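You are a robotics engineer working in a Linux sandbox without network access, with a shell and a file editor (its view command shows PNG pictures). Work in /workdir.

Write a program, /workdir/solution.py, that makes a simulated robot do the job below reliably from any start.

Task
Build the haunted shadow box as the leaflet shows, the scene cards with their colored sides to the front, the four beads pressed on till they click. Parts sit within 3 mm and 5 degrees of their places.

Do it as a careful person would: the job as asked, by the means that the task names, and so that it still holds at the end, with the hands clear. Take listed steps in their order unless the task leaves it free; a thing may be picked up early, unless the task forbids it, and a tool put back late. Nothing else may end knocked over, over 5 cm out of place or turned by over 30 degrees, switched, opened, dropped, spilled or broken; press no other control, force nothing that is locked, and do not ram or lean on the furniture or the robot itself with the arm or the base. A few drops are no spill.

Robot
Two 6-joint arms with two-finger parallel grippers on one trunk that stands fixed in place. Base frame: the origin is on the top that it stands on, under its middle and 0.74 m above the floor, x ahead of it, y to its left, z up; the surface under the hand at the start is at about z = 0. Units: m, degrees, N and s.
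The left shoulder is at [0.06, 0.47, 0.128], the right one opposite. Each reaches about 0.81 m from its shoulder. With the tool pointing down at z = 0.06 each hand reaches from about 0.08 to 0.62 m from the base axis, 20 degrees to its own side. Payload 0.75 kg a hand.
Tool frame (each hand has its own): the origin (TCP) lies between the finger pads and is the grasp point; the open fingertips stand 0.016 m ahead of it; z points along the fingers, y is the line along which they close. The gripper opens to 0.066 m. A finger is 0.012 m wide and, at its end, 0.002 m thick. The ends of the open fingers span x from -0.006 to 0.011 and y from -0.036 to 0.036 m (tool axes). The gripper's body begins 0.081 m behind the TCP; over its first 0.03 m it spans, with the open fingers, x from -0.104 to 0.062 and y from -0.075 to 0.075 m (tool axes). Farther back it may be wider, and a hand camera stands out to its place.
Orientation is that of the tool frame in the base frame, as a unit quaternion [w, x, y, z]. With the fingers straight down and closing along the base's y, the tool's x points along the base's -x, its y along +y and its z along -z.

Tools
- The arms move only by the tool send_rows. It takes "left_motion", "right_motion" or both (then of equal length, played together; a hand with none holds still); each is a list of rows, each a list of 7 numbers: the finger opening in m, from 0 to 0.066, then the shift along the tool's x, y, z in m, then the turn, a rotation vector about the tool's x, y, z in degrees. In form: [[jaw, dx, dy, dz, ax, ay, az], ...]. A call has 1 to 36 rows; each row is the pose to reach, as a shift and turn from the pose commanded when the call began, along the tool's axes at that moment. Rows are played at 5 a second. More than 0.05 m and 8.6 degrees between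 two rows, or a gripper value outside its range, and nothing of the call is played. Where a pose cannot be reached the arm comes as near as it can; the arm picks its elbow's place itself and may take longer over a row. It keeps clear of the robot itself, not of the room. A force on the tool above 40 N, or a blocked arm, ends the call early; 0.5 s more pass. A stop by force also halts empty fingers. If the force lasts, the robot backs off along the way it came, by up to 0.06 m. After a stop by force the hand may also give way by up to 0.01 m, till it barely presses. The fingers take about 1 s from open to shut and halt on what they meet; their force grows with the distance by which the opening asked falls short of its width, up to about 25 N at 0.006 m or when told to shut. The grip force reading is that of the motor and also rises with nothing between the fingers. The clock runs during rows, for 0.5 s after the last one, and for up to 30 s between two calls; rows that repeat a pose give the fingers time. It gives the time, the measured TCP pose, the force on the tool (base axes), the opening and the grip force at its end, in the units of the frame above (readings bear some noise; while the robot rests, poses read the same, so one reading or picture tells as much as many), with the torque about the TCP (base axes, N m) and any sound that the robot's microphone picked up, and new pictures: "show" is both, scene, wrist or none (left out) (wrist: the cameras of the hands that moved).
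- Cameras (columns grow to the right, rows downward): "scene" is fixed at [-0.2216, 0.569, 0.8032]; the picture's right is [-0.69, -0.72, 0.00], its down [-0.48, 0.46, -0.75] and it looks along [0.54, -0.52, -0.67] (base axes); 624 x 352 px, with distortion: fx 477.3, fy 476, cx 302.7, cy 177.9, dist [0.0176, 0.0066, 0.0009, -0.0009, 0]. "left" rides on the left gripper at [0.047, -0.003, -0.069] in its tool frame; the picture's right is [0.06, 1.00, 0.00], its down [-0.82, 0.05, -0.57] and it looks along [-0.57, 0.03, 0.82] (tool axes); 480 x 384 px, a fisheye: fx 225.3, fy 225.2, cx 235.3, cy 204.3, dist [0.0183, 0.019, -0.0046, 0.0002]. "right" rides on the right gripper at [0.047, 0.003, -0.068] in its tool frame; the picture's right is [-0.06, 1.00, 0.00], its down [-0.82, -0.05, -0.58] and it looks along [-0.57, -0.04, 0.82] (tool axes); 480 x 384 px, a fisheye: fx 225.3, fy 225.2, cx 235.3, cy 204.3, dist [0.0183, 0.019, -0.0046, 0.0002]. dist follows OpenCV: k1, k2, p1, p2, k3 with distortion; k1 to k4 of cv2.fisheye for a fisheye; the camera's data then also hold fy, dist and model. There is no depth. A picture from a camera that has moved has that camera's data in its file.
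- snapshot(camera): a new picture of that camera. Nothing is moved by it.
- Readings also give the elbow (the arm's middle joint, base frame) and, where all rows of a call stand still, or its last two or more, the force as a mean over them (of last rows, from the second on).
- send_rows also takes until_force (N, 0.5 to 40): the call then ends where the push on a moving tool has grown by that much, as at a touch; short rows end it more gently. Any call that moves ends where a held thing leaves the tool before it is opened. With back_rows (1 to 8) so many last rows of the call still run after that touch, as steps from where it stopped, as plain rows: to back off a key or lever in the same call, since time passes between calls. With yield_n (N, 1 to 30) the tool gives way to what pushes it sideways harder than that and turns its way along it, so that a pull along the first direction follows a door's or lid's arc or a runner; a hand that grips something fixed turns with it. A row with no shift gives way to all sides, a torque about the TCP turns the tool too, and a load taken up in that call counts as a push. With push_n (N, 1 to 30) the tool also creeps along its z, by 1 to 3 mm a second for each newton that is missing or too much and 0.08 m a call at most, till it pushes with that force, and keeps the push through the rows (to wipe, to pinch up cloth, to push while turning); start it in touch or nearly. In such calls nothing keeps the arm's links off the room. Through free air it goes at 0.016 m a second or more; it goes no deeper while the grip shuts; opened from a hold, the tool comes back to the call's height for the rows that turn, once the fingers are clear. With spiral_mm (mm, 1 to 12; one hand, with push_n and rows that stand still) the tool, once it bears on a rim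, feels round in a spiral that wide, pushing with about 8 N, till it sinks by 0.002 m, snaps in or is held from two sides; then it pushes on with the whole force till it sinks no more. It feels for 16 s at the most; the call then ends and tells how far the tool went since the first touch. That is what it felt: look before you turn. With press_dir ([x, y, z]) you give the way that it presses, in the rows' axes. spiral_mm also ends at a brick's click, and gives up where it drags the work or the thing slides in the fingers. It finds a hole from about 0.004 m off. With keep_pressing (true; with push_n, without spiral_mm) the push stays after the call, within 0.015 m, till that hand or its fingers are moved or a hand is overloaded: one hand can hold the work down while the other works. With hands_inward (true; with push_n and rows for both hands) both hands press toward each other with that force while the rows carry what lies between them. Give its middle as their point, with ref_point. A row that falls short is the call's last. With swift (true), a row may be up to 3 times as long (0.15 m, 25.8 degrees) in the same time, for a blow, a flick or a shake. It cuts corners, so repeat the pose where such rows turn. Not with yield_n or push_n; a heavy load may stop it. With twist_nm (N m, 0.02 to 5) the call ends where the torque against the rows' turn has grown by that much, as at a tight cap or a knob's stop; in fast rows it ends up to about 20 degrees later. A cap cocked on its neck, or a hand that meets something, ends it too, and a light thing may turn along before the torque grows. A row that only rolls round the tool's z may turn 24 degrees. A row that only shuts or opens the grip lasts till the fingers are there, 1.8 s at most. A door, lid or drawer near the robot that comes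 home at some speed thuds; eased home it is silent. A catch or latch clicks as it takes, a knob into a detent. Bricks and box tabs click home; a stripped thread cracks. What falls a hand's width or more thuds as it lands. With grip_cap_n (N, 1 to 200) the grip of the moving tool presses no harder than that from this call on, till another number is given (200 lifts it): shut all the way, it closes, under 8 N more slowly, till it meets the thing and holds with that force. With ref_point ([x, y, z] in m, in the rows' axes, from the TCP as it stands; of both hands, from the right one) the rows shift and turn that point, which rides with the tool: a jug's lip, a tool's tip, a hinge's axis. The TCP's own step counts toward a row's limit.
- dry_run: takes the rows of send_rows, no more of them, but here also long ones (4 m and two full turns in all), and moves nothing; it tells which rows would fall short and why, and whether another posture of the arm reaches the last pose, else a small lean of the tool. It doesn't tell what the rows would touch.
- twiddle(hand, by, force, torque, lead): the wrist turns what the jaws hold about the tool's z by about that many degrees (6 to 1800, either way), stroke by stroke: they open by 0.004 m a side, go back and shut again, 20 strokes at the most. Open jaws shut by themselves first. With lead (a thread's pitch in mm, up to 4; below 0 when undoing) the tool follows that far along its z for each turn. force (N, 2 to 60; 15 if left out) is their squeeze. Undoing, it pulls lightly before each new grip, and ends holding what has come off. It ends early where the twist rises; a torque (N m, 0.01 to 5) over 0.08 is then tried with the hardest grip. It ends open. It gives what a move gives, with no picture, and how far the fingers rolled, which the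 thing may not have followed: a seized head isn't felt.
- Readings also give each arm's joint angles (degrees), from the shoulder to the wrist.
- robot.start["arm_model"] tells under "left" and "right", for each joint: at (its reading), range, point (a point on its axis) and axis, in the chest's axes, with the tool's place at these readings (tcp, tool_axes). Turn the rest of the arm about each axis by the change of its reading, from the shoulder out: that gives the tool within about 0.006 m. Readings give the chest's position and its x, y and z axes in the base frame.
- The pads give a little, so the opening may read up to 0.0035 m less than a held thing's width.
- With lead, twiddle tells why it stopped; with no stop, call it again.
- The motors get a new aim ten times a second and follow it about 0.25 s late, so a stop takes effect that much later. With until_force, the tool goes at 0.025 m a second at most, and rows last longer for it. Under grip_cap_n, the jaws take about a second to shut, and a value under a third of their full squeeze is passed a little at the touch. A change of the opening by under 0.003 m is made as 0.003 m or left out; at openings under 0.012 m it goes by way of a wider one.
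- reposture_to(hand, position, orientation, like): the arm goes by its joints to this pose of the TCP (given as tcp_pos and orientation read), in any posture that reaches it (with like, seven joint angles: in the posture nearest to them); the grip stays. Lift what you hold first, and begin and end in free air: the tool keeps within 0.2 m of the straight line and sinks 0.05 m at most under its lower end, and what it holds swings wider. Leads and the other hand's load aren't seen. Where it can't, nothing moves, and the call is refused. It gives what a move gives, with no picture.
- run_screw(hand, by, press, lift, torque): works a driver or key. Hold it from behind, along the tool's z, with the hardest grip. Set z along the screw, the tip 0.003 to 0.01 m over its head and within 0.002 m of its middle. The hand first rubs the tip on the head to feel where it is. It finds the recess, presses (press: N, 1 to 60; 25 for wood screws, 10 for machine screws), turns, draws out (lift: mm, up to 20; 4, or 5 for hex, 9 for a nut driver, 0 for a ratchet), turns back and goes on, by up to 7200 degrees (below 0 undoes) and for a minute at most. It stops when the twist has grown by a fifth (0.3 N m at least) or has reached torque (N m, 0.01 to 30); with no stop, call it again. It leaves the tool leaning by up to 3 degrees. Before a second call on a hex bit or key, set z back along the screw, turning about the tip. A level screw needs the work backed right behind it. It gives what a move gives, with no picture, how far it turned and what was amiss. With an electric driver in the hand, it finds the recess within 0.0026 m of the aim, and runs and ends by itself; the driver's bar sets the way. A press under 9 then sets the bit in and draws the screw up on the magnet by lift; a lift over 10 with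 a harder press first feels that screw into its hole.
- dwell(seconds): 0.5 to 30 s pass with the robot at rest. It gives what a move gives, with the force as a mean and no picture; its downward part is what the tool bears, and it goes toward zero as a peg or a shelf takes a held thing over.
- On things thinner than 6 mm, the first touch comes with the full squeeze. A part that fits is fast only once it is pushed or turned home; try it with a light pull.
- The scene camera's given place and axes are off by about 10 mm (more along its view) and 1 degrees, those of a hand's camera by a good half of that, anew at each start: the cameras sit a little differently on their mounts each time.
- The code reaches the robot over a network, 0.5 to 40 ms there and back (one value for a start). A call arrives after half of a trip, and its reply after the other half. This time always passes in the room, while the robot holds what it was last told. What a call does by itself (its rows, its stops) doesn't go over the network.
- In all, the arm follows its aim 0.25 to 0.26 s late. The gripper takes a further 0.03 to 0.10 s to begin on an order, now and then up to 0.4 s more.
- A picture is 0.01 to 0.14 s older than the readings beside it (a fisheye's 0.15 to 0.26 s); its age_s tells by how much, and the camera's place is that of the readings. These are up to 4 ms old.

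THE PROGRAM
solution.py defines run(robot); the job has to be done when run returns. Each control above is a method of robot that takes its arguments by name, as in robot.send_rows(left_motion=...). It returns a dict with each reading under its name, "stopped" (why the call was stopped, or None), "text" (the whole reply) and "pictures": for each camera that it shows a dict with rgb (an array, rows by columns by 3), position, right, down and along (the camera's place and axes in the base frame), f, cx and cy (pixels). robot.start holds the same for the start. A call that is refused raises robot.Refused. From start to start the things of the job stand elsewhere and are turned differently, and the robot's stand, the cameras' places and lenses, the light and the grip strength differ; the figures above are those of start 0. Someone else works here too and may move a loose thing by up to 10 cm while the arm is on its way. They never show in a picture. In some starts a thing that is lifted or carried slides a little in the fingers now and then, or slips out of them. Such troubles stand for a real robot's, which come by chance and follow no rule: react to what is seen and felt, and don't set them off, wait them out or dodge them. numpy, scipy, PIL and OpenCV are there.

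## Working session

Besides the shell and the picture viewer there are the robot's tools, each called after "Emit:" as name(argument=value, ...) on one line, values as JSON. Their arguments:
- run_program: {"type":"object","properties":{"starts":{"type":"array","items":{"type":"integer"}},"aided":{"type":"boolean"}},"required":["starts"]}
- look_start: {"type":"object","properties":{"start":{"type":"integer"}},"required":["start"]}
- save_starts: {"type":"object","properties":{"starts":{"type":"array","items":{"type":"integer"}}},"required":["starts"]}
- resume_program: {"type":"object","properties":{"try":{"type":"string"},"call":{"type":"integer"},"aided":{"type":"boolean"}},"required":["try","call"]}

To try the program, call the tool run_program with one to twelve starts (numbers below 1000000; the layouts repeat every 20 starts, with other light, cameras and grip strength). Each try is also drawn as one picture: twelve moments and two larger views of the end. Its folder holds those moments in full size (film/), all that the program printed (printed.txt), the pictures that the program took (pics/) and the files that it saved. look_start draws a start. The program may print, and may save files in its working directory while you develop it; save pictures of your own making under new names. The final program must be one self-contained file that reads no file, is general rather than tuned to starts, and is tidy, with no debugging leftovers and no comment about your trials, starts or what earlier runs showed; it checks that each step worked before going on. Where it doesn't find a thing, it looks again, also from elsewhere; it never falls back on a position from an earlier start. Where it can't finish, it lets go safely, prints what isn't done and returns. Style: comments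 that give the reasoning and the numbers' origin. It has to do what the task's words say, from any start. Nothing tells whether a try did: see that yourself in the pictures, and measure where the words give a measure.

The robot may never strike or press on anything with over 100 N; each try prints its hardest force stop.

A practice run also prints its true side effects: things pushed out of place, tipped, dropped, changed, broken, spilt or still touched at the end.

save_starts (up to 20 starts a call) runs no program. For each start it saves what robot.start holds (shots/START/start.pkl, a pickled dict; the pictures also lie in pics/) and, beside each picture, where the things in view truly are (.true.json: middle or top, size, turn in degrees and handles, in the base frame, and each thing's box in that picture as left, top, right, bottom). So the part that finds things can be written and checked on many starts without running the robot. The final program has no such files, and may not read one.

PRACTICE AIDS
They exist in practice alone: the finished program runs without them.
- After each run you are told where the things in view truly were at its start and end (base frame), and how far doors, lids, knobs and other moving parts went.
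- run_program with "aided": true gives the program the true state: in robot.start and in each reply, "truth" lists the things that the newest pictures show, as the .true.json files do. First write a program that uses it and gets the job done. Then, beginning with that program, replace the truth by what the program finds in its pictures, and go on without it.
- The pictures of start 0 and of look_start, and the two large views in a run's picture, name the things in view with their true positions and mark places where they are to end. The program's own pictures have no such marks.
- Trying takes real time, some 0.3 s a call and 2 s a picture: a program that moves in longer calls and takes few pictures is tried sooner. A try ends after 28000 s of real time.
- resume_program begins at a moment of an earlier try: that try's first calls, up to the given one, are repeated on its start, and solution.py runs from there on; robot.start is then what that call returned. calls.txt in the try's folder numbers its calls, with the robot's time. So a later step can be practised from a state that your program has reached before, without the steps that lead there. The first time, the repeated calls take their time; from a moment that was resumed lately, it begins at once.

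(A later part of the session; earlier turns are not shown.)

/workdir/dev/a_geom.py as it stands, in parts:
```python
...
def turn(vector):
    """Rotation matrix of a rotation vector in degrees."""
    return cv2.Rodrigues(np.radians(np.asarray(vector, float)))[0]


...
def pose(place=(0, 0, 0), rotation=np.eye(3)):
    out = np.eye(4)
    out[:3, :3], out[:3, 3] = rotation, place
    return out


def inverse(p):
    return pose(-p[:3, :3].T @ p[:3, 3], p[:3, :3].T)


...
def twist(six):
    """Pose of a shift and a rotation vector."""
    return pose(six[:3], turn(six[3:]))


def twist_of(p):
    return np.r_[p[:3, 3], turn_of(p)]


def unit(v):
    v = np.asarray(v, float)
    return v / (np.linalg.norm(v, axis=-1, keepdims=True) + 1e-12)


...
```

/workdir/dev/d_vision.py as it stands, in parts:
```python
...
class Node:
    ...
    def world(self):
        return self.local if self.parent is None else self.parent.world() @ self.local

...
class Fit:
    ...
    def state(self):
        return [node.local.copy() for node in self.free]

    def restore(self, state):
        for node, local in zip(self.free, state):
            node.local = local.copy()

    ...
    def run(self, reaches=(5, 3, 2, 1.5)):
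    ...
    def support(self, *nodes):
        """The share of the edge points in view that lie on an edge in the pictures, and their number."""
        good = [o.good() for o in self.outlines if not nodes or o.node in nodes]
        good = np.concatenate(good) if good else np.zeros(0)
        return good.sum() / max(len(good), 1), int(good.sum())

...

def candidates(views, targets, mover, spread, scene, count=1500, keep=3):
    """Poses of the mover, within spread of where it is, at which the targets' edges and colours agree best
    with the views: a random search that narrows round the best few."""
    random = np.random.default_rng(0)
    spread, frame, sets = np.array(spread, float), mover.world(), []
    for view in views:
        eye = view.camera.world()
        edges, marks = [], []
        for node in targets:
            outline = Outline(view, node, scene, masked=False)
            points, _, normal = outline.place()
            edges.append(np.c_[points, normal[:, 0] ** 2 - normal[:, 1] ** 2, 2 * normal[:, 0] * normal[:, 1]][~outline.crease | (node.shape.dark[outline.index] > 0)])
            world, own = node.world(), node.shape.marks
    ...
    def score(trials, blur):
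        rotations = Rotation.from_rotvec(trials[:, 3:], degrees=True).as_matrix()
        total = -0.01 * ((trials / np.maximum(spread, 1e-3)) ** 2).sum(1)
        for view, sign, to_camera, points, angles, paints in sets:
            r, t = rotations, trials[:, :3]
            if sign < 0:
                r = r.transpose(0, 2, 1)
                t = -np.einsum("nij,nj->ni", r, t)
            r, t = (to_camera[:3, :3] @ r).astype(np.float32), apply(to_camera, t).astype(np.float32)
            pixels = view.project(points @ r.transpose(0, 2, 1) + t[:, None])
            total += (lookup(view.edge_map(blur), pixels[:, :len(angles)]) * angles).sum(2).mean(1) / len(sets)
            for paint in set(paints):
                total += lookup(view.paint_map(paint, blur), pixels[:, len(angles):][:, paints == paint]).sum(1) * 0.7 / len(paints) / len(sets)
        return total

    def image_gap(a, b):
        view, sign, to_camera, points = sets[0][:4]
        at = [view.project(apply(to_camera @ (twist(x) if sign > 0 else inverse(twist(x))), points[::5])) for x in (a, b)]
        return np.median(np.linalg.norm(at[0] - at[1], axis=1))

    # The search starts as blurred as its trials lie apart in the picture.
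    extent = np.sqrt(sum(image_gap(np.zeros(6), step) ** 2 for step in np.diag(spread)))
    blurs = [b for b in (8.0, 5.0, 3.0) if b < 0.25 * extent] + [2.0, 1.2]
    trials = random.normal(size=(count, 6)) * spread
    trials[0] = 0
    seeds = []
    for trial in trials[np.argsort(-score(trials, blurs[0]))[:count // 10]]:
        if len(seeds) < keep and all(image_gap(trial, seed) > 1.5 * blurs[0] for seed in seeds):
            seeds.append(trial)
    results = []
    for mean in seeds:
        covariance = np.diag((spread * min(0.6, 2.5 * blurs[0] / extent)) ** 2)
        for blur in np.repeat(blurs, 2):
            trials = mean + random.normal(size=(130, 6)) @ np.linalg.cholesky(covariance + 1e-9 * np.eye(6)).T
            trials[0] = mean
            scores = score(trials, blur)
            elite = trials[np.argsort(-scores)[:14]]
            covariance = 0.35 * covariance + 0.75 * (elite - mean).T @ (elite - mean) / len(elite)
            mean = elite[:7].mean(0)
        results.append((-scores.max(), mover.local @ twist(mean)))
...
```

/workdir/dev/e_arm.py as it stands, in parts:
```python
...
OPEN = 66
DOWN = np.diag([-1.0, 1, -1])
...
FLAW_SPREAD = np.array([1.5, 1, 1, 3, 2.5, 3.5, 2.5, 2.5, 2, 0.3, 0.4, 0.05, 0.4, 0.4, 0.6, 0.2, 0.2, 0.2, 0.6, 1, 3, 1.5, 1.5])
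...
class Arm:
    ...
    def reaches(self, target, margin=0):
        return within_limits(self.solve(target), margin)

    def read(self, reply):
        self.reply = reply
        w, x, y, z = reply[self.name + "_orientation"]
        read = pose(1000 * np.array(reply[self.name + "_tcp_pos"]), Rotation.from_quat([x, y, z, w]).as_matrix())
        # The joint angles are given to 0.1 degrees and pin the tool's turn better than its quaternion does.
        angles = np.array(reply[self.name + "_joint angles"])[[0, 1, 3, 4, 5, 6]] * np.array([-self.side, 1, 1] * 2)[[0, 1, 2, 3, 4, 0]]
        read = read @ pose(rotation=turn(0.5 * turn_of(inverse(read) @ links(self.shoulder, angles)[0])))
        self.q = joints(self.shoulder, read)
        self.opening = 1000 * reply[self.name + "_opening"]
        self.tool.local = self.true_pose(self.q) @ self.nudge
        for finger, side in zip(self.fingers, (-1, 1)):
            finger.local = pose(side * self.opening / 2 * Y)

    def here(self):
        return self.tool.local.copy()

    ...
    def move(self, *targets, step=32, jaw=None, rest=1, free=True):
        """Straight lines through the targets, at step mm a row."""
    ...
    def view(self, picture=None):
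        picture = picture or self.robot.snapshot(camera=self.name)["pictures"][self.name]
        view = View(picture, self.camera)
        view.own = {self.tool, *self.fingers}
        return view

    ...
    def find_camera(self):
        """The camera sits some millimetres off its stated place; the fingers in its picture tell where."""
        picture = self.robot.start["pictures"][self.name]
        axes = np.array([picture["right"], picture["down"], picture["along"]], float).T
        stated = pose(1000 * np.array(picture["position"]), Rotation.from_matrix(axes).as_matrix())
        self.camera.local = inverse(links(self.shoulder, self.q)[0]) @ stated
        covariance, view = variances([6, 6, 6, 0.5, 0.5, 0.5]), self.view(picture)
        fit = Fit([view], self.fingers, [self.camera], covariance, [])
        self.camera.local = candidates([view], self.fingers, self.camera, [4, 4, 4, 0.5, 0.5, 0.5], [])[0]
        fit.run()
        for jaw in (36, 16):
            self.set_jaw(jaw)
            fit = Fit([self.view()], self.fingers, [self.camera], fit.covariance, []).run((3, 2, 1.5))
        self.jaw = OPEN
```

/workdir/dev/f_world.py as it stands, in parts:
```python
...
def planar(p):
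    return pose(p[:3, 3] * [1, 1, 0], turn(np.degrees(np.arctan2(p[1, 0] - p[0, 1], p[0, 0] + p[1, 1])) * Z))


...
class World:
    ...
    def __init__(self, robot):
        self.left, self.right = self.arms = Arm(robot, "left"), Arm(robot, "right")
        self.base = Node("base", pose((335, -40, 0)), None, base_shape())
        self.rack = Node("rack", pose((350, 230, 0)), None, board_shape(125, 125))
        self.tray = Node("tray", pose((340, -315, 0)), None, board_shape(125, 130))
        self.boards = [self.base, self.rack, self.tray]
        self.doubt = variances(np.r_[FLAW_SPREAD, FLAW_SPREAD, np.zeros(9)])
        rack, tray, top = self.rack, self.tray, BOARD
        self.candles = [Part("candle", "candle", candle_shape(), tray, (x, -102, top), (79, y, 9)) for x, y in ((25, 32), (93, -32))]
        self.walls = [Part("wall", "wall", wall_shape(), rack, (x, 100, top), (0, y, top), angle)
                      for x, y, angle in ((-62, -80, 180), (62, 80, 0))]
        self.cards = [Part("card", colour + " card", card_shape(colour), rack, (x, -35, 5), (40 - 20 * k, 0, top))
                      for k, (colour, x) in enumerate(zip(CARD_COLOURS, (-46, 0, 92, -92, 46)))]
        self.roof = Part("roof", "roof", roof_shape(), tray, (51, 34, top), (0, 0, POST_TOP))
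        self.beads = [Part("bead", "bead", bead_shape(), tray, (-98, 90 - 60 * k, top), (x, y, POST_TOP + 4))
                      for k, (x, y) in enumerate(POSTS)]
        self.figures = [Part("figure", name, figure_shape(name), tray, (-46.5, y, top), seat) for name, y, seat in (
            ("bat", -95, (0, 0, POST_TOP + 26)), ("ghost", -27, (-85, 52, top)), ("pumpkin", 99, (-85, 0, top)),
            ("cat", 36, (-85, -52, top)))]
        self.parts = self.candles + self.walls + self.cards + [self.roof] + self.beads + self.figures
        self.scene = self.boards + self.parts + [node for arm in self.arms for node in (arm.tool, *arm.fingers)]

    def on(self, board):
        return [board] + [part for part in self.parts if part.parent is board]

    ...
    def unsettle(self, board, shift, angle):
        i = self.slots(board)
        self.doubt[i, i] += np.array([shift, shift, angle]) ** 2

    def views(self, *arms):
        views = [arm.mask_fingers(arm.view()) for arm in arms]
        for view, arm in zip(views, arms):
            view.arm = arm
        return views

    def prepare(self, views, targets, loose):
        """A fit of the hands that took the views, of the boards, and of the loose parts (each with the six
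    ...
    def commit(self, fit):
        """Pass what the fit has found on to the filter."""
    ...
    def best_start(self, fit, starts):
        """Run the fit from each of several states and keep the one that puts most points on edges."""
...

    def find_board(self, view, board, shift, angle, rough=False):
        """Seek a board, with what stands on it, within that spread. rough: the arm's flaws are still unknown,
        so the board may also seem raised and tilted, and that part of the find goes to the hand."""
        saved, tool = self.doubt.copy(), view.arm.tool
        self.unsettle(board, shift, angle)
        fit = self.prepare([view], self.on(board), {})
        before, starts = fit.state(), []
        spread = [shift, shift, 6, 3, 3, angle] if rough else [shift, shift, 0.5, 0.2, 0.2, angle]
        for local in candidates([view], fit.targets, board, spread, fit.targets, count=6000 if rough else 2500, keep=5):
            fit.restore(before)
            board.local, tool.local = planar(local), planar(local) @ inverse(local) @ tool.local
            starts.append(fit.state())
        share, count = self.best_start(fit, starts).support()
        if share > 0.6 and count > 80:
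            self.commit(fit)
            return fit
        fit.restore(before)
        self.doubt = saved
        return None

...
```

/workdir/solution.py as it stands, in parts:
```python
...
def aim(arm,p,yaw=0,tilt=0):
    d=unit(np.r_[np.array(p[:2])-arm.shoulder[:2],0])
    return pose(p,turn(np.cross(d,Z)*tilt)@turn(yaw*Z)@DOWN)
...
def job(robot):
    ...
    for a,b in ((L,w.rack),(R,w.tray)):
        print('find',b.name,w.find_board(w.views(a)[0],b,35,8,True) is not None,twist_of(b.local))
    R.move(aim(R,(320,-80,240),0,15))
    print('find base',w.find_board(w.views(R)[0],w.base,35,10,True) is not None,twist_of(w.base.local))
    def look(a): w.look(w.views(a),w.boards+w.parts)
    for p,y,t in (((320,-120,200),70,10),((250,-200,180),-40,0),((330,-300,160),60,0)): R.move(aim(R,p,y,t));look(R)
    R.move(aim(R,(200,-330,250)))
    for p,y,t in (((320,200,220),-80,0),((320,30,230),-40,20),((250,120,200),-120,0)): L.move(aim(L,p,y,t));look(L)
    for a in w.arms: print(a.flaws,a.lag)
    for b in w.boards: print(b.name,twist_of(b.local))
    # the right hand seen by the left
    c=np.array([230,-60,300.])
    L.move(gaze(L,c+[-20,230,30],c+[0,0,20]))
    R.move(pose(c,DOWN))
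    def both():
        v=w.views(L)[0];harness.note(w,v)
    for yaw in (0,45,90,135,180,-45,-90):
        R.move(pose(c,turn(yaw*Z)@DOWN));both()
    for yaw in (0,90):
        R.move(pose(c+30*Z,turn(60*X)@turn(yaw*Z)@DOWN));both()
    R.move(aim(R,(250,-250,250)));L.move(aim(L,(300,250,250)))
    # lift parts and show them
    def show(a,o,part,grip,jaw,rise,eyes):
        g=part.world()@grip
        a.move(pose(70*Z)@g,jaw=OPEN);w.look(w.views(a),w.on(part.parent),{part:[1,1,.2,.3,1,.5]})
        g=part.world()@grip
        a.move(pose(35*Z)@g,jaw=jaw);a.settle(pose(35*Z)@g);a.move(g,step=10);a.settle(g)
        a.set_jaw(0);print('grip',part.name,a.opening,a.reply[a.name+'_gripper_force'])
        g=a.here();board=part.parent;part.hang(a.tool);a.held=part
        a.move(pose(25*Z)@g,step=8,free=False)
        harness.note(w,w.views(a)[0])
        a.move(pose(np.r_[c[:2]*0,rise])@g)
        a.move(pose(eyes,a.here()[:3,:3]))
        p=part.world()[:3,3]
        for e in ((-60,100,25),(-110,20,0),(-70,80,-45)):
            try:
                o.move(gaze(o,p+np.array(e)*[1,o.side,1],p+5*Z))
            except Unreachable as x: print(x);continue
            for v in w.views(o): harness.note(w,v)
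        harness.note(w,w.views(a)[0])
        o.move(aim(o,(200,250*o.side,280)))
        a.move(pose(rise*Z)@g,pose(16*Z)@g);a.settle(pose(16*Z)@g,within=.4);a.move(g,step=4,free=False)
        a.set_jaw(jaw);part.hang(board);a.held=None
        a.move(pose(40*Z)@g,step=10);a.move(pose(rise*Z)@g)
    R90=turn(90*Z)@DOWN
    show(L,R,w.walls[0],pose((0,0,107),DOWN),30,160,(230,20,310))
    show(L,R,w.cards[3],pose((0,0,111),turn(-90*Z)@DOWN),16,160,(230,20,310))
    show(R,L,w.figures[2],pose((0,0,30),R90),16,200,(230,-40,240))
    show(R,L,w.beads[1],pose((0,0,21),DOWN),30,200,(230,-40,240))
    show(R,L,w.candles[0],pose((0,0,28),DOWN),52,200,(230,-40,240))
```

```bash
cd /workdir/runs; cat 009_start3/dbg.txt; cut -c1-260 009_start0/dbg.txt; cat 009_start0/calls.txt | head -20; ls 009_start0
```

```text
Traceback (most recent call last):
  File "solution.py", line 13, in run
    try: job(robot)
         ~~~^^^^^^^
  File "solution.py", line 19, in job
    L.move(pose(L.here()[:3,3]*[1,1,0]+270*Z,DOWN),aim(L,(340,230,270),0,10))
    ~~~~~~^^^^^^^^^^^^^^^^^^^^^^^^^^^^^^^^^^^^^^^^^^^^^^^^^^^^^^^^^^^^^^^^^^^
  File "/workdir/dev/e_arm.py", line 183, in move
    path, start = path + self.line(target, step, start), target
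                         ~~~~~~~~~^^^^^^^^^^^^^^^^^^^^^
  File "/workdir/dev/e_arm.py", line 173, in line
    raise Unreachable(f"the {self.name} arm cannot reach {np.round(target[:3, 3])}")
e_arm.Unreachable: the left arm cannot reach [284.   8. 270.]
calls 10 pics 4 time 7.1 cpu 0.737324225
  [11] t=10.2 left rows 12 at [337.2 231.  267.6] err [-2.78  0.97 -2.36] rot 0.53 F [-4.   2.7 -2.1] jaw 65.9 
  [12] t=11.6 right rows 3 at [ 329.  -301.2  261.7] err [-0.97 -1.22  1.67] rot 0.28 F [1.7 0.  2. ] jaw 65.5 
  [13] fit pics [4] rack:0.76/29 wall:1.00/69 wall:0.95/147 blue card:1.00/44 purple card:0.89/59 black card:0.87/77 white card:0.57/49
       palm [-10.99  11.27  -1.95  -3.32  -3.35   2.39] +- [7.33 8.25 1.24 0.64 0.19 3.32]
       rack [-22.78  10.95  -0.    -0.     0.     5.44] +- [8.03 7.21 0.01 0.01 0.01 3.38]
find rack True [327.22 240.95  -0.     0.     0.     5.44]
  [14] fit pics [5] tray:0.59/41 candle:0.89/32 candle:1.00/33 roof:0.91/151 bead:0.50/4 bead:0.71/17 bat:1.00/23 ghost:0.95/19 pumpkin:0.94/17 cat:1.00/15
       palm [-5.15 -6.28 -0.55  1.73 -1.4   0.56] +- [6.43 7.9  0.73 0.42 0.23 3.41]
       tray [-14.62  -9.75  -0.     0.     0.     3.91] +- [6.22 8.03 0.01 0.01 0.01 3.43]
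find tray True [ 325.38 -324.75   -0.      0.      0.      3.91]
  [15] t=15.4 right rows 9 at [318.3 -80.6 235. ] err [-1.73 -0.57 -4.95] rot 0.57 F [-2.7 -4.9 -3.3] jaw 65.5 
  [16] fit pics [6] base:0.96/312
       palm [-3.12  4.62  6.24 -0.02  0.01 -2.69] +- [9.57 7.09 1.09 0.33 0.42 2.07]
       base [10.99 -8.87  0.   -0.    0.    2.53] +- [10.16  7.8   0.01  0.01  0.01  2.14]
       tray [7.38 2.58 0.   0.   0.   2.7 ] +- [4.95 7.32 0.01 0.01 0.01 2.17]
find base True [345.99 -48.87   0.     0.     0.     2.53]
  [17] t=18.9 right rows 12 at [ 319.7 -119.8  201.3] err [-0.29  0.2   1.33] rot 0.23 F [2.9 4.8 1.5] jaw 65.5 
  [18] fit pics [7] base:0.96/276 rack:0.29/11 tray:0.23/3 wall:0.25/15 wall:0.20/22 blue card:0.32/19 purple card:0.52/47 black card:0.26/22 white card:0.20/18 roof:0.91/20
       palm [ 2.45 -4.39 -0.7   0.11 -0.03  0.3 ] +- [4.88 3.29 1.32 0.26 0.2  0.49]
       palm [ 0.18  0.57  0.44 -0.05 -0.02 -0.78] +- [2.96 3.34 0.68 0.11 0.1  0.44]
       base [-0.98  0.13  0.   -0.    0.    0.77] +- [3.55 3.19 0.01 0.01 0.01 0.45]
       rack [-3.36 -3.7   0.   -0.    0.   -0.32] +- [4.97 3.34 0.01 0.01 0.01 0.47]
       tray [-0.79  1.67 -0.   -0.    0.    0.82] +- [3.14 3.   0.01 0.01 0.01 0.47]
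  [19] t=23.6 right rows 19 at [ 249.2 -199.1  179.9] err [-0.84  0.91 -0.06] rot 0.19 F [3.2 3.8 2.5] jaw 65.5 
  [20] fit pics [8] base:0.89/182 tray:1.00/27 candle:0.60/21 candle:0.77/27 roof:0.94/142 bead:0.71/17 bead:0.71/12 bat:0.70/23 ghost:0.82/27 pumpkin:0.97/29 cat:0.94/29
       palm [ 0.7  -1.36 -0.19  0.07 -0.    0.28] +- [4.83 3.18 1.31 0.26 0.2  0.47]
       palm [ 1.19 -1.82 -0.2   0.29 -0.55  0.36] +- [2.73 2.93 0.3  0.07 0.08 0.42]
       base [-2.29 -0.87  0.    0.   -0.   -0.27] +- [3.42 3.08 0.01 0.01 0.01 0.43]
       rack [-0.96 -1.09  0.    0.    0.   -0.29] +- [4.9  3.24 0.01 0.01 0.01 0.45]
       tray [-3.36 -0.04 -0.   -0.    0.   -0.39] +- [2.85 2.92 0.01 0.01 0.01 0.43]
  [21] t=28.0 right rows 17 at [ 329.8 -298.7  160.9] err [-0.18  1.33  0.88] rot 0.28 F [-0.7  0.9  1. ] jaw 65.5 
  [22] fit pics [9] base:0.91/191 rack:0.43/9 tray:0.52/33 candle:1.00/36 candle:0.94/33 wall:0.49/39 purple card:0.25/1 black card:0.32/20 white card:0.27/22 roof:0.74/119 bead:0.79/19 bead:0.71/17 bead:0.71/5 ghost:0.90/18 pumpkin:1.00/17 cat:0.90/18
       palm [ 0.42 -0.56 -0.12  0.01 -0.01  0.  ] +- [4.8  2.95 1.3  0.26 0.2  0.47]
       palm [ 0.86  0.8  -0.32  0.11  0.18  0.26] +- [2.78 2.61 0.18 0.08 0.06 0.42]
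       base [-0.59 -0.36  0.   -0.    0.    0.02] +- [3.31 2.88 0.01 0.01 0.01 0.42]
       rack [-0.53 -0.47  0.   -0.    0.   -0.  ] +- [4.85 3.04 0.01 0.01 0.01 0.44]
       tray [-0.38 -0.71 -0.   -0.    0.    0.08] +- [2.66 2.72 0.01 0.01 0.01 0.42]
  [23] t=31.1 right rows 11 at [ 201.1 -329.8  249.4] err [ 1.09  0.22 -0.63] rot 0.23 F [ 2.2 -0.5 -2.2] jaw 65.5 
  [24] t=34.6 left rows 14 at [320.3 201.2 220.7] err [0.28 1.19 0.67] rot 0.22 F [-2.3  2.4 -1.3] jaw 65.9 
  [25] fit pics [10] base:0.24/86 rack:0.83/25 tray:0.35/27 candle:0.20/7 candle:0.23/8 wall:1.00/35 blue card:0.98/43 purple card:0.96/55 black card:0.91/60 green card:0.92/55 white card:0.27/21 roof:0.22/30 bead:0.05/1 bead:0.15/3 bead:0.10/2 bat:0.39/15 gho
       palm [-4.92  9.15  2.11  0.44 -0.57  0.82] +- [2.79 2.92 0.19 0.1  0.07 0.31]
       palm [-2.01  0.26 -0.11  0.03  0.02  0.72] +- [2.47 2.47 0.65 0.13 0.14 0.32]
       base [ 5.41 -1.79 -0.   -0.   -0.   -0.72] +- [2.36 2.65 0.01 0.01 0.01 0.31]
       rack [ 8.84 -3.64  0.   -0.   -0.   -0.83] +- [3.1  2.72 0.01 0.01 0.01 0.31]
       tray [ 1.98 -1.58  0.    0.    0.   -0.71] +- [2.48 2.51 0.01 0.01 0.01 0.31]
  [26] t=37.4 left rows 9 at [320.7  30.8 229. ] err [ 0.69  0.83 -1.05] rot 0.3 F [-3.3  5.7 -2.7] jaw 65.9 
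  [27] fit pics [11] base:0.24/77 rack:0.08/1 tray:0.25/19 purple card:0.19/6 black card:0.49/21 white card:0.58/22 roof:0.24/12 bead:0.23/5 bead:0.14/3 bead:0.09/2
       palm [-2.48 -2.   -0.13  0.44 -0.26  0.3 ] +- [2.28 2.14 1.03 0.13 0.1  0.26]
       palm [ 0.33 -1.41  0.11  0.    0.    0.24] +- [2.44 2.26 0.64 0.13 0.14 0.28]
       base [ 0.76 -1.99 -0.    0.   -0.   -0.24] +- [2.12 2.46 0.01 0.01 0.01 0.26]
       rack [ 1.99 -1.59  0.   -0.   -0.   -0.26] +- [2.48 2.48 0.01 0.01 0.01 0.26]
       tray [-0.5  -1.82  0.    0.    0.   -0.24] +- [2.43 2.33 0.01 0.01 0.01 0.26]
  [28] t=41.1 left rows 14 at [251.  120.2 200.5] err [0.96 0.21 0.54] rot 0.4 F [ 2.8 -4.1  1.5] jaw 65.9 
  [29] fit pics [12] base:0.12/24 rack:0.14/5 tray:0.27/11 purple card:0.34/13 black card:0.73/11 green card:0.59/22 white card:0.50/17 bead:0.18/4 ghost:1.00/1 pumpkin:0.29/9
       palm [-0.19 -0.33  0.41  0.06  0.18 -0.  ] +- [2.02 2.28 0.43 0.13 0.12 0.24]
       base [-0.26 -0.   -0.   -0.    0.    0.01] +- [2.02 2.34 0.01 0.01 0.01 0.25]
       rack [-0.37 -0.07  0.   -0.    0.    0.01] +- [2.23 2.36 0.01 0.01 0.01 0.25]
[-0.23  1.07 -1.11  4.21 -0.62  3.65 -2.89 -1.69 -1.67  0.11  0.2  -0.    0.43  0.39 -0.38  0.01 -0.24  0.01  0.24 -1.41 -0.74  2.36  1.56] [[ 0.01  0.   -0.21  0.  ]
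 [-0.08  1.39  0.01 -0.89]
 [ 0.13  1.67 -0.06 -0.56]
 [-0.    3.03 -0.09  0.  ]
 [-0.03  3.2  -0.14  0.  ]
 [ 0.03  0.   -0.34  0.  ]]
[-1.08  0.83 -0.56 -1.71 -0.27 -2.61 -3.99  2.21 -1.45 -0.41 -0.48 -0.    0.36  0.2  -0.55 -0.08 -0.28 -0.01  0.37 -0.97 -0.59  0.45 -0.91] [[ 0.02  0.   -0.2   0.  ]
 [-0.07  1.29 -0.04 -0.94]
 [ 0.07  1.5  -0.09 -0.58]
 [-0.01  3.07 -0.08  0.  ]
 [-0.03  2.62 -0.11  0.  ]
 [ 0.01  0.   -0.3   0.  ]]
base [348.27 -53.65  -0.     0.     0.     2.11]
rack [333.72 230.84   0.     0.     0.     3.77]
tray [ 329.66 -324.53    0.      0.      0.      6.19]
  [30] t=44.2 left rows 11 at [216.1  92.4 324.6] err [ 0.49 -0.69  0.62] rot 0.17 F [ 0.8 -4.   2.6] jaw 65.9 
  [31] t=46.9 right rows 10 at [230.1 -60.2 296.8] err [ 0.1  -0.16 -3.18] rot 0.6 F [-3.  -7.7 -5.4] jaw 65.5 
  [32] t=47.9 right rows 1 at [230.2 -59.  297.8] err [ 0.21  0.95 -2.19] rot 0.28 F [-0.2 -0.3 -2.8] jaw 65.5 
  [34] t=50.5 right rows 9 at [230.  -60.5 302.5] err [-0.01 -0.49  2.55] rot 0.32 F [1.2 1.7 0.7] jaw 65.5 
  [36] t=53.0 right rows 9 at [230.7 -59.3 297. ] err [ 0.65  0.69 -2.99] rot 0.46 F [2.  4.8 2.7] jaw 65.5 
  [38] t=55.6 right rows 9 at [230.5 -60.3 300.9] err [ 0.55 -0.29  0.94] rot 0.42 F [1.3 6.1 2.7] jaw 65.5 
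  [40] t=58.2 right rows 9 at [230.  -61.3 300.5] err [-0.04 -1.28  0.55] rot 0.28 F [-3.  -6.4 -4.4] jaw 65.5 
  [43] t=66.9 right rows 36 at [230.2 -59.1 299.5] err [ 0.16  0.87 -0.54] rot 0.12 F [3.9 8.2 5.1] jaw 65.5 
  [45] t=69.5 right rows 9 at [230.7 -61.2 300.9] err [ 0.74 -1.16  0.89] rot 0.33 F [1.6 2.4 1.1] jaw 65.5 
  [47] t=73.8 right rows 18 at [230.7 -58.3 329.6] err [ 0.71  1.69 -0.42] rot 0.2 F [2.9 3.  2.3] jaw 65.5 
  [49] t=77.8 right rows 16 at [231.8 -59.4 330.2] err [1.75 0.6  0.2 ] rot 0.12 F [2.3 3.6 1.6] jaw 65.5 
  [51] t=82.2 right rows 18 at [ 250.6 -249.3  251.2] err [0.57 0.7  1.25] rot 0.28 F [-0.1  0.1  2.6] jaw 65.5 
  [52] t=86.6 left rows 18 at [301.3 249.2 248.3] err [ 1.33 -0.8  -1.69] rot 0.23 F [-2.2  1.5 -1.8] jaw 65.9 
  [53] t=88.3 left rows 5 at [268.5 325.6 195.8] err [ 3.24 -0.92 -0.18] rot 0.42 F [ 2.9 -3.2  1.9] jaw 65.9 
  [54] fit pics [22] rack:0.39/25 wall:0.30/17 wall:0.07/5 blue card:0.48/28 purple card:0.43/12 black card:0.33/13 green card:0.57/33 white card:0.16/5
       palm [ 0.33  1.8   2.82 -0.09  0.54 -0.15] +- [2.45 2.08 0.43 0.14 0.12 0.25]
       palm [-1.45  1.18 -0.06 -0.    0.   -0.08] +- [2.22 2.1  0.44 0.11 0.12 0.26]
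       base [1.2  1.23 0.   0.   0.   0.08] +- [1.98 2.21 0.01 0.01 0.01 0.24]
       rack [ 0.86  1.31  0.    0.   -0.    0.07] +- [2.21 2.23 0.01 0.01 0.01 0.24]
       tray [1.67 1.04 0.   0.   0.   0.08] +- [2.36 2.1  0.01 0.01 0.01 0.24]
       wall [-0.1  -1.12 -0.    0.19 -0.15 -0.12] +- [0.89 0.57 0.2  0.26 0.52 0.36]
  [55] t=89.6 left rows 2 at [268.4 327.3 163.3] err [2.74 0.95 2.28] rot 0.16 F [0.7 0.2 1.5] jaw 29.9 
  [56] t=90.5 left rows 1 at [268.1 326.2 161.9] err [ 2.47 -0.09  0.94] rot 0.16 F [ 3.  -1.5  2. ] jaw 29.9 
  [57] t=91.5 left rows 1 at [267.5 326.6 162.2] err [1.85 0.22 1.25] rot 0.26 F [ 3.1 -2.6  0.3] jaw 29.9 
  [58] t=92.4 left rows 1 at [266.3 326.6 162.3] err [0.68 0.3  1.34] rot 0.12 F [1.4 0.  0.3] jaw 29.9 
  [59] t=93.3 left rows 1 at [266.1 326.5 162.3] err [0.47 0.21 1.33] rot 0.15 F [ 3.  -1.7  1.3] jaw 29.9 
  [60] t=94.3 left rows 1 at [266.2 326.1 162.1] err [ 0.56 -0.19  1.1 ] rot 0.11 F [ 2.7 -2.   1.7] jaw 29.9 
  [61] t=96.0 left rows 5 at [266.  326.6 128.4] err [0.35 0.31 2.38] rot 0.4 F [ 1.4 -0.5  2.5] jaw 29.9 
  [62] t=97.0 left rows 1 at [266.1 326.4 126.5] err [0.45 0.08 0.53] rot 0.25 F [0.3 0.8 1.3] jaw 29.9 
  [63] t=97.9 left rows 1 at [266.  326.2 126.1] err [ 0.33 -0.11  0.11] rot 0.14 F [ 2.5 -1.9 -0.1] jaw 29.9 
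grip wall 13.700000000000001 24.9
  [65] t=101.0 left rows 5 at [264.1 328.  149.3] err [-1.67  1.45 -1.75] rot 0.39 F [-0.5  0.1 -3.5] jaw 13.3 contact
  [67] t=103.0 left rows 6 at [264.2 327.8 285.4] err [-1.61  1.25 -0.65] rot 0.4 F [-2.1  2.5 -4.3] jaw 13.3 
Traceback (most recent call last):
  File "solution.py", line 13, in run
    try: job(robot)
         ~~~^^^^^^^
  File "solution.py", line 66, in job
    show(L,R,w.walls[0],pose((0,0,107),DOWN),30,160,(230,20,310))
    ~~~~^^^^^^^^^^^^^^^^^^^^^^^^^^^^^^^^^^^^^^^^^^^^^^^^^^^^^^^^^
  File "solution.py", line 53, in show
    a.move(pose(eyes,a.here()[:3,:3]))
    ~~~~~~^^^^^^^^^^^^^^^^^^^^^^^^^^^^
  File "/workdir/dev/e_arm.py", line 183, in move
    path, start = path + self.line(target, step, start), target
                         ~~~~~~~~~^^^^^^^^^^^^^^^^^^^^^
  File "/workdir/dev/e_arm.py", line 173, in line
    raise Unreachable(f"the {self.name} arm cannot reach {np.round(target[:3, 3])}")
e_arm.Unreachable: the left arm cannot reach [230.  20. 310.]
calls 67 pics 24 time 103.0 cpu 4.009613532
1 0.8 s reposture_to
2 2.3 s send_rows
3 2.3 s snapshot
4 3.6 s send_rows
5 3.7 s snapshot
6 4.4 s reposture_to
7 5.8 s send_rows
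8 5.9 s snapshot
9 7.0 s send_rows
10 7.0 s snapshot
11 10.2 s send_rows
12 11.6 s send_rows
13 11.6 s snapshot
14 12.2 s snapshot
15 15.4 s send_rows
16 15.4 s snapshot
17 18.9 s send_rows
18 19.0 s snapshot
19 23.6 s send_rows
20 23.7 s snapshot
calls.txt
dbg.txt
film
film.png
fit
log.pkl
moves.pkl
pics
printed.txt
solution.py
```

```bash
cd /workdir/dev; python - <<'EOF'
s=open('d_vision.py').read()
s=s.replace('''def candidates(views, targets, mover, spread, scene, count=1500, keep=3):
    """Poses of the mover, within spread of where it is, at which''','''def candidates(views, targets, mover, doubt, scene, count=1500, keep=3):
    """Poses of the mover, which may be off with the covariance doubt, at which''')
s=s.replace("spread, frame, sets = np.array(spread, float), mover.world(), []","root, frame, sets = np.linalg.cholesky(doubt), mover.world(), []\n    whiten = np.linalg.inv(root).T")
s=s.replace("total = -0.01 * ((trials / np.maximum(spread, 1e-3)) ** 2).sum(1)","total = -0.01 * ((trials @ whiten) ** 2).sum(1)")
s=s.replace("for step in np.diag(spread)))","for step in root.T))")
s=s.replace("trials = random.normal(size=(count, 6)) * spread","trials = random.normal(size=(count, 6)) @ root.T")
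s=s.replace("covariance = np.diag((spread * min(0.6, 2.5 * blurs[0] / extent)) ** 2)","covariance = doubt * min(0.6, 2.5 * blurs[0] / extent) ** 2")
open('d_vision.py','w').write(s)
s=open('e_arm.py').read()
s=s.replace("self.camera, [4, 4, 4, 0.5, 0.5, 0.5], [])[0]","self.camera, covariance, [])[0]")
s=s.replace('''    def read(self, reply):''','''    def leaning(self, target):
        """The target, with the fingers leaning away from the shoulder as far as it takes to reach it."""
        axis = unit(np.cross(target[:3, 3] - self.shoulder, Z))
        for angle in range(0, 70, 3):
            leant = pose(target[:3, 3], turn(axis * angle) @ target[:3, :3])
            if self.reaches(leant, 5):
                return leant
        return target

    def read(self, reply):''')
open('e_arm.py','w').write(s)
s=open('f_world.py').read()
old=s[s.index('    def find_board('):]
new='''    def seek_board(self, view, board):
        """Fit a board, with what stands on it, to a view, searching as widely as the filter is unsure."""
        fit = self.prepare([view], self.on(board), {})
        tool, before = view.arm.tool, fit.state()
        # The board's seeming error, in its own axes, is its own less the hand's.
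        relative = inverse(board.local) @ tool.local
        seeming, i, k = np.zeros((6, 30)), 6 * fit.free.index(tool), 6 * fit.free.index(board)
        seeming[:, k:k + 6] = np.eye(6)
        seeming[:, i:i + 6] = -np.array([twist_of(relative @ twist(step) @ inverse(relative)) for step in 0.01 * np.eye(6)]).T / 0.01
        doubt = seeming @ fit.shared @ seeming.T
        size = np.sqrt(np.trace(doubt[:3, :3]))
        if size < 1.5:
            return fit.run()
        own_share, starts = (fit.shared @ seeming.T @ np.linalg.inv(doubt))[k:k + 6], []
        for found in candidates([view], fit.targets, board, doubt, fit.targets, count=6000 if size > 20 else 1500, keep=5):
            fit.restore(before)
            board.local = planar(board.local @ twist(own_share @ twist_of(inverse(board.local) @ found)))
            tool.local = board.local @ inverse(found) @ tool.local
            starts.append(fit.state())
        return self.best_start(fit, starts)

    def locate(self, view, board):
        """True if the view shows the board where it was, or nudged, or moved."""
        saved = self.doubt.copy()
        for shift, angle in ((0, 0), (4, 2), (45, 10)):
            self.unsettle(board, shift, angle)
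            fit = self.seek_board(view, board)
            share, count = fit.support()
            if share > 0.68 and count > 70:
                self.commit(fit)
                return True
            fit.restore(fit.prior)
        self.doubt = saved
        return False

    def look(self, views, targets, loose={}):
        fit = self.prepare(views, targets, loose).run()
        self.commit(fit)
        return fit
'''
s=s.replace(old,new)
s=s.replace("np.r_[FLAW_SPREAD, FLAW_SPREAD, np.zeros(9)]","np.r_[FLAW_SPREAD, FLAW_SPREAD, [35, 30, 9] * 3]")
open('f_world.py','w').write(s)
s=open('../solution.py').read()
old=s[s.index("    L.move(pose(L.here()"):s.index("    for a in w.arms: print(a.flaws")]
new='''    L.move(L.leaning(pose(L.here()[:3,3]*[1,1,0]+250*Z,DOWN)))
    def look(a,p,y,t,*bs):
        a.move(a.leaning(aim(a,p,y,t)));v=w.views(a)[0]
        for b in bs: print('locate',b.name,w.locate(v,b))
    look(L,(340,230,270),0,10,w.rack)
    look(R,(330,-300,260),0,5,w.tray)
    look(R,(330,-300,160),60,0,w.tray)
    look(R,(320,-120,220),70,10,w.base)
    look(R,(250,-200,180),-40,0,w.base,w.tray)
    R.move(aim(R,(200,-330,250)))
    look(L,(320,200,220),-80,0,w.rack)
    look(L,(320,30,230),-40,20,w.base)
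    look(L,(250,120,200),-120,0,w.base,w.rack)
'''
s=s.replace(old,new)
s=s.replace("a.move(pose(eyes,a.here()[:3,:3]))","a.move(a.leaning(pose(eyes,a.here()[:3,:3])))").replace("(230,20,310)","(220,110,290)")
s=s.replace("for yaw in (0,45,90,135,180,-45,-90):","for yaw in (-90,-45,0,45,90,135,180):")
s=s.replace("    show(L,R,w.walls[0]","    R.move(aim(R,(200,-250,280)))\n    show(L,R,w.walls[0]").replace("    show(R,L,w.figures[2]","    L.move(aim(L,(200,250,280)))\n    show(R,L,w.figures[2]")
s=s.replace("a.move(pose(70*Z)@g,jaw=OPEN);w.look(w.views(a),w.on(part.parent),{part:[1,1,.2,.3,1,.5]})","a.move(pose(70*Z)@g,jaw=OPEN);v=w.views(a);print(w.locate(v[0],part.parent));w.look(v,w.on(part.parent),{part:[1,1,.2,.3,1,.5]})")
open('../solution.py','w').write(s)
EOF
python -c "import harness"
```

```text
(no output)
```

Emit:
run_program(starts=[0,3], aided=true)

```text
start 0: the program ran to its end; ended at 389 s after 233 calls; force stops 3, the hardest at 48 N; side effects: none; picture: runs/010_start0/film.png
truly, at the start (base frame, m): shadow box base middle [0.336, -0.047, 0.073], turned -86.0 degrees; grooved wall middle [0.261, 0.33, 0.067], turned -90.0 degrees; grooved wall middle [0.385, 0.33, 0.067], turned -90.0 degrees; white scene card middle [0.371, 0.195, 0.059], turned -90.0 degrees; green scene card middle [0.231, 0.195, 0.059], turned -90.0 degrees; black scene card middle [0.415, 0.195, 0.059], turned -90.0 degrees; purple scene card middle [0.323, 0.195, 0.059], turned -90.0 degrees; blue scene card middle [0.277, 0.195, 0.059], turned -90.0 degrees; battery candle middle [0.364, -0.415, 0.041], turned -82.0 degrees; battery candle middle [0.432, -0.406, 0.041], turned -82.0 degrees; shadow box roof middle [0.372, -0.277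, 0.032], turned -82.0 degrees; ghost figure middle [0.283, -0.351, 0.032], turned -82.0 degrees; pumpkin figure middle [0.266, -0.226, 0.03], turned -82.0 degrees; cat figure middle [0.275, -0.288, 0.034], turned -82.0 degrees; bat figure middle [0.292, -0.418, 0.027], turned -82.0 degrees; cap bead middle [0.217, -0.242, 0.028], turned 98.0 degrees
truly, at the end (base frame, m): shadow box base middle [0.27, -0.012, 0.073], turned -90.0 degrees; grooved wall middle [0.271, 0.439, 0.007], turned 55.0 degrees; grooved wall middle [0.385, 0.33, 0.067], turned -90.0 degrees; white scene card middle [0.371, 0.195, 0.059], turned -90.0 degrees; green scene card middle [0.229, 0.195, 0.059], turned -90.0 degrees; black scene card middle [0.415, 0.195, 0.059], turned -90.0 degrees; purple scene card middle [0.323, 0.195, 0.059], turned -90.0 degrees; blue scene card middle [0.277, 0.195, 0.059], turned -90.0 degrees; battery candle middle [0.378, -0.432, 0.041], turned -88.0 degrees; battery candle middle [0.432, -0.406, 0.041], turned -82.0 degrees; shadow box roof middle [0.372, -0.277, 0.032], turned -82.0 degrees; ghost figure middle [0.283, -0.351, 0.032], turned -82.0 degrees; pumpkin figure middle [0.304, -0.243, 0.025], turned -83.0 degrees; cat figure middle [0.275, -0.288, 0.034], turned -82.0 degrees; bat figure middle [0.292, -0.418, 0.027], turned -82.0 degrees; cap bead middle [0.217, -0.242, 0.028], turned 98.0 degrees

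start 3: the program ran to its end; ended at 229 s after 143 calls; force stops 1, the hardest at 42 N; side effects: figure lantern is still touched; picture: runs/010_start3/film.png
truly, at the start (base frame, m): shadow box base middle [0.292, -0.031, 0.073], turned -82.0 degrees; grooved wall middle [0.261, 0.33, 0.067], turned -90.0 degrees; grooved wall middle [0.385, 0.33, 0.067], turned -90.0 degrees; white scene card middle [0.371, 0.195, 0.059], turned -90.0 degrees; green scene card middle [0.231, 0.195, 0.059], turned -90.0 degrees; black scene card middle [0.415, 0.195, 0.059], turned -90.0 degrees; purple scene card middle [0.323, 0.195, 0.059], turned -90.0 degrees; blue scene card middle [0.277, 0.195, 0.059], turned -90.0 degrees; battery candle middle [0.336, -0.4, 0.041], turned -93.0 degrees; battery candle middle [0.404, -0.403, 0.041], turned -93.0 degrees; shadow box roof middle [0.369, -0.265, 0.032], turned -93.0 degrees; ghost figure middle [0.268, -0.322, 0.032], turned -93.0 degrees; pumpkin figure middle [0.274, -0.196, 0.03], turned -93.0 degrees; cat figure middle [0.271, -0.258, 0.034], turned -93.0 degrees; bat figure middle [0.265, -0.389, 0.027], turned -93.0 degrees; cap bead middle [0.223, -0.202, 0.028], turned 87.0 degrees
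truly, at the end (base frame, m): shadow box base middle [0.292, -0.031, 0.073], turned -82.0 degrees; grooved wall middle [0.271, 0.439, 0.007], turned 85.0 degrees; grooved wall middle [0.385, 0.33, 0.067], turned -90.0 degrees; white scene card middle [0.371, 0.195, 0.059], turned -90.0 degrees; black scene card middle [0.415, 0.195, 0.059], turned -90.0 degrees; purple scene card middle [0.323, 0.195, 0.059], turned -90.0 degrees; blue scene card middle [0.277, 0.195, 0.059], turned -90.0 degrees; battery candle middle [0.336, -0.4, 0.041], turned -93.0 degrees; battery candle middle [0.404, -0.403, 0.041], turned -93.0 degrees; shadow box roof middle [0.369, -0.265, 0.032], turned -93.0 degrees; ghost figure middle [0.268, -0.322, 0.032], turned -93.0 degrees; pumpkin figure middle [0.241, -0.052, 0.224], turned -94.0 degrees; cat figure middle [0.271, -0.258, 0.034], turned -93.0 degrees; bat figure middle [0.265, -0.389, 0.027], turned -93.0 degrees; cap bead middle [0.223, -0.202, 0.028], turned 87.0 degrees; cap bead middle [0.22, -0.262, 0.028], turned 87.0 degrees
```

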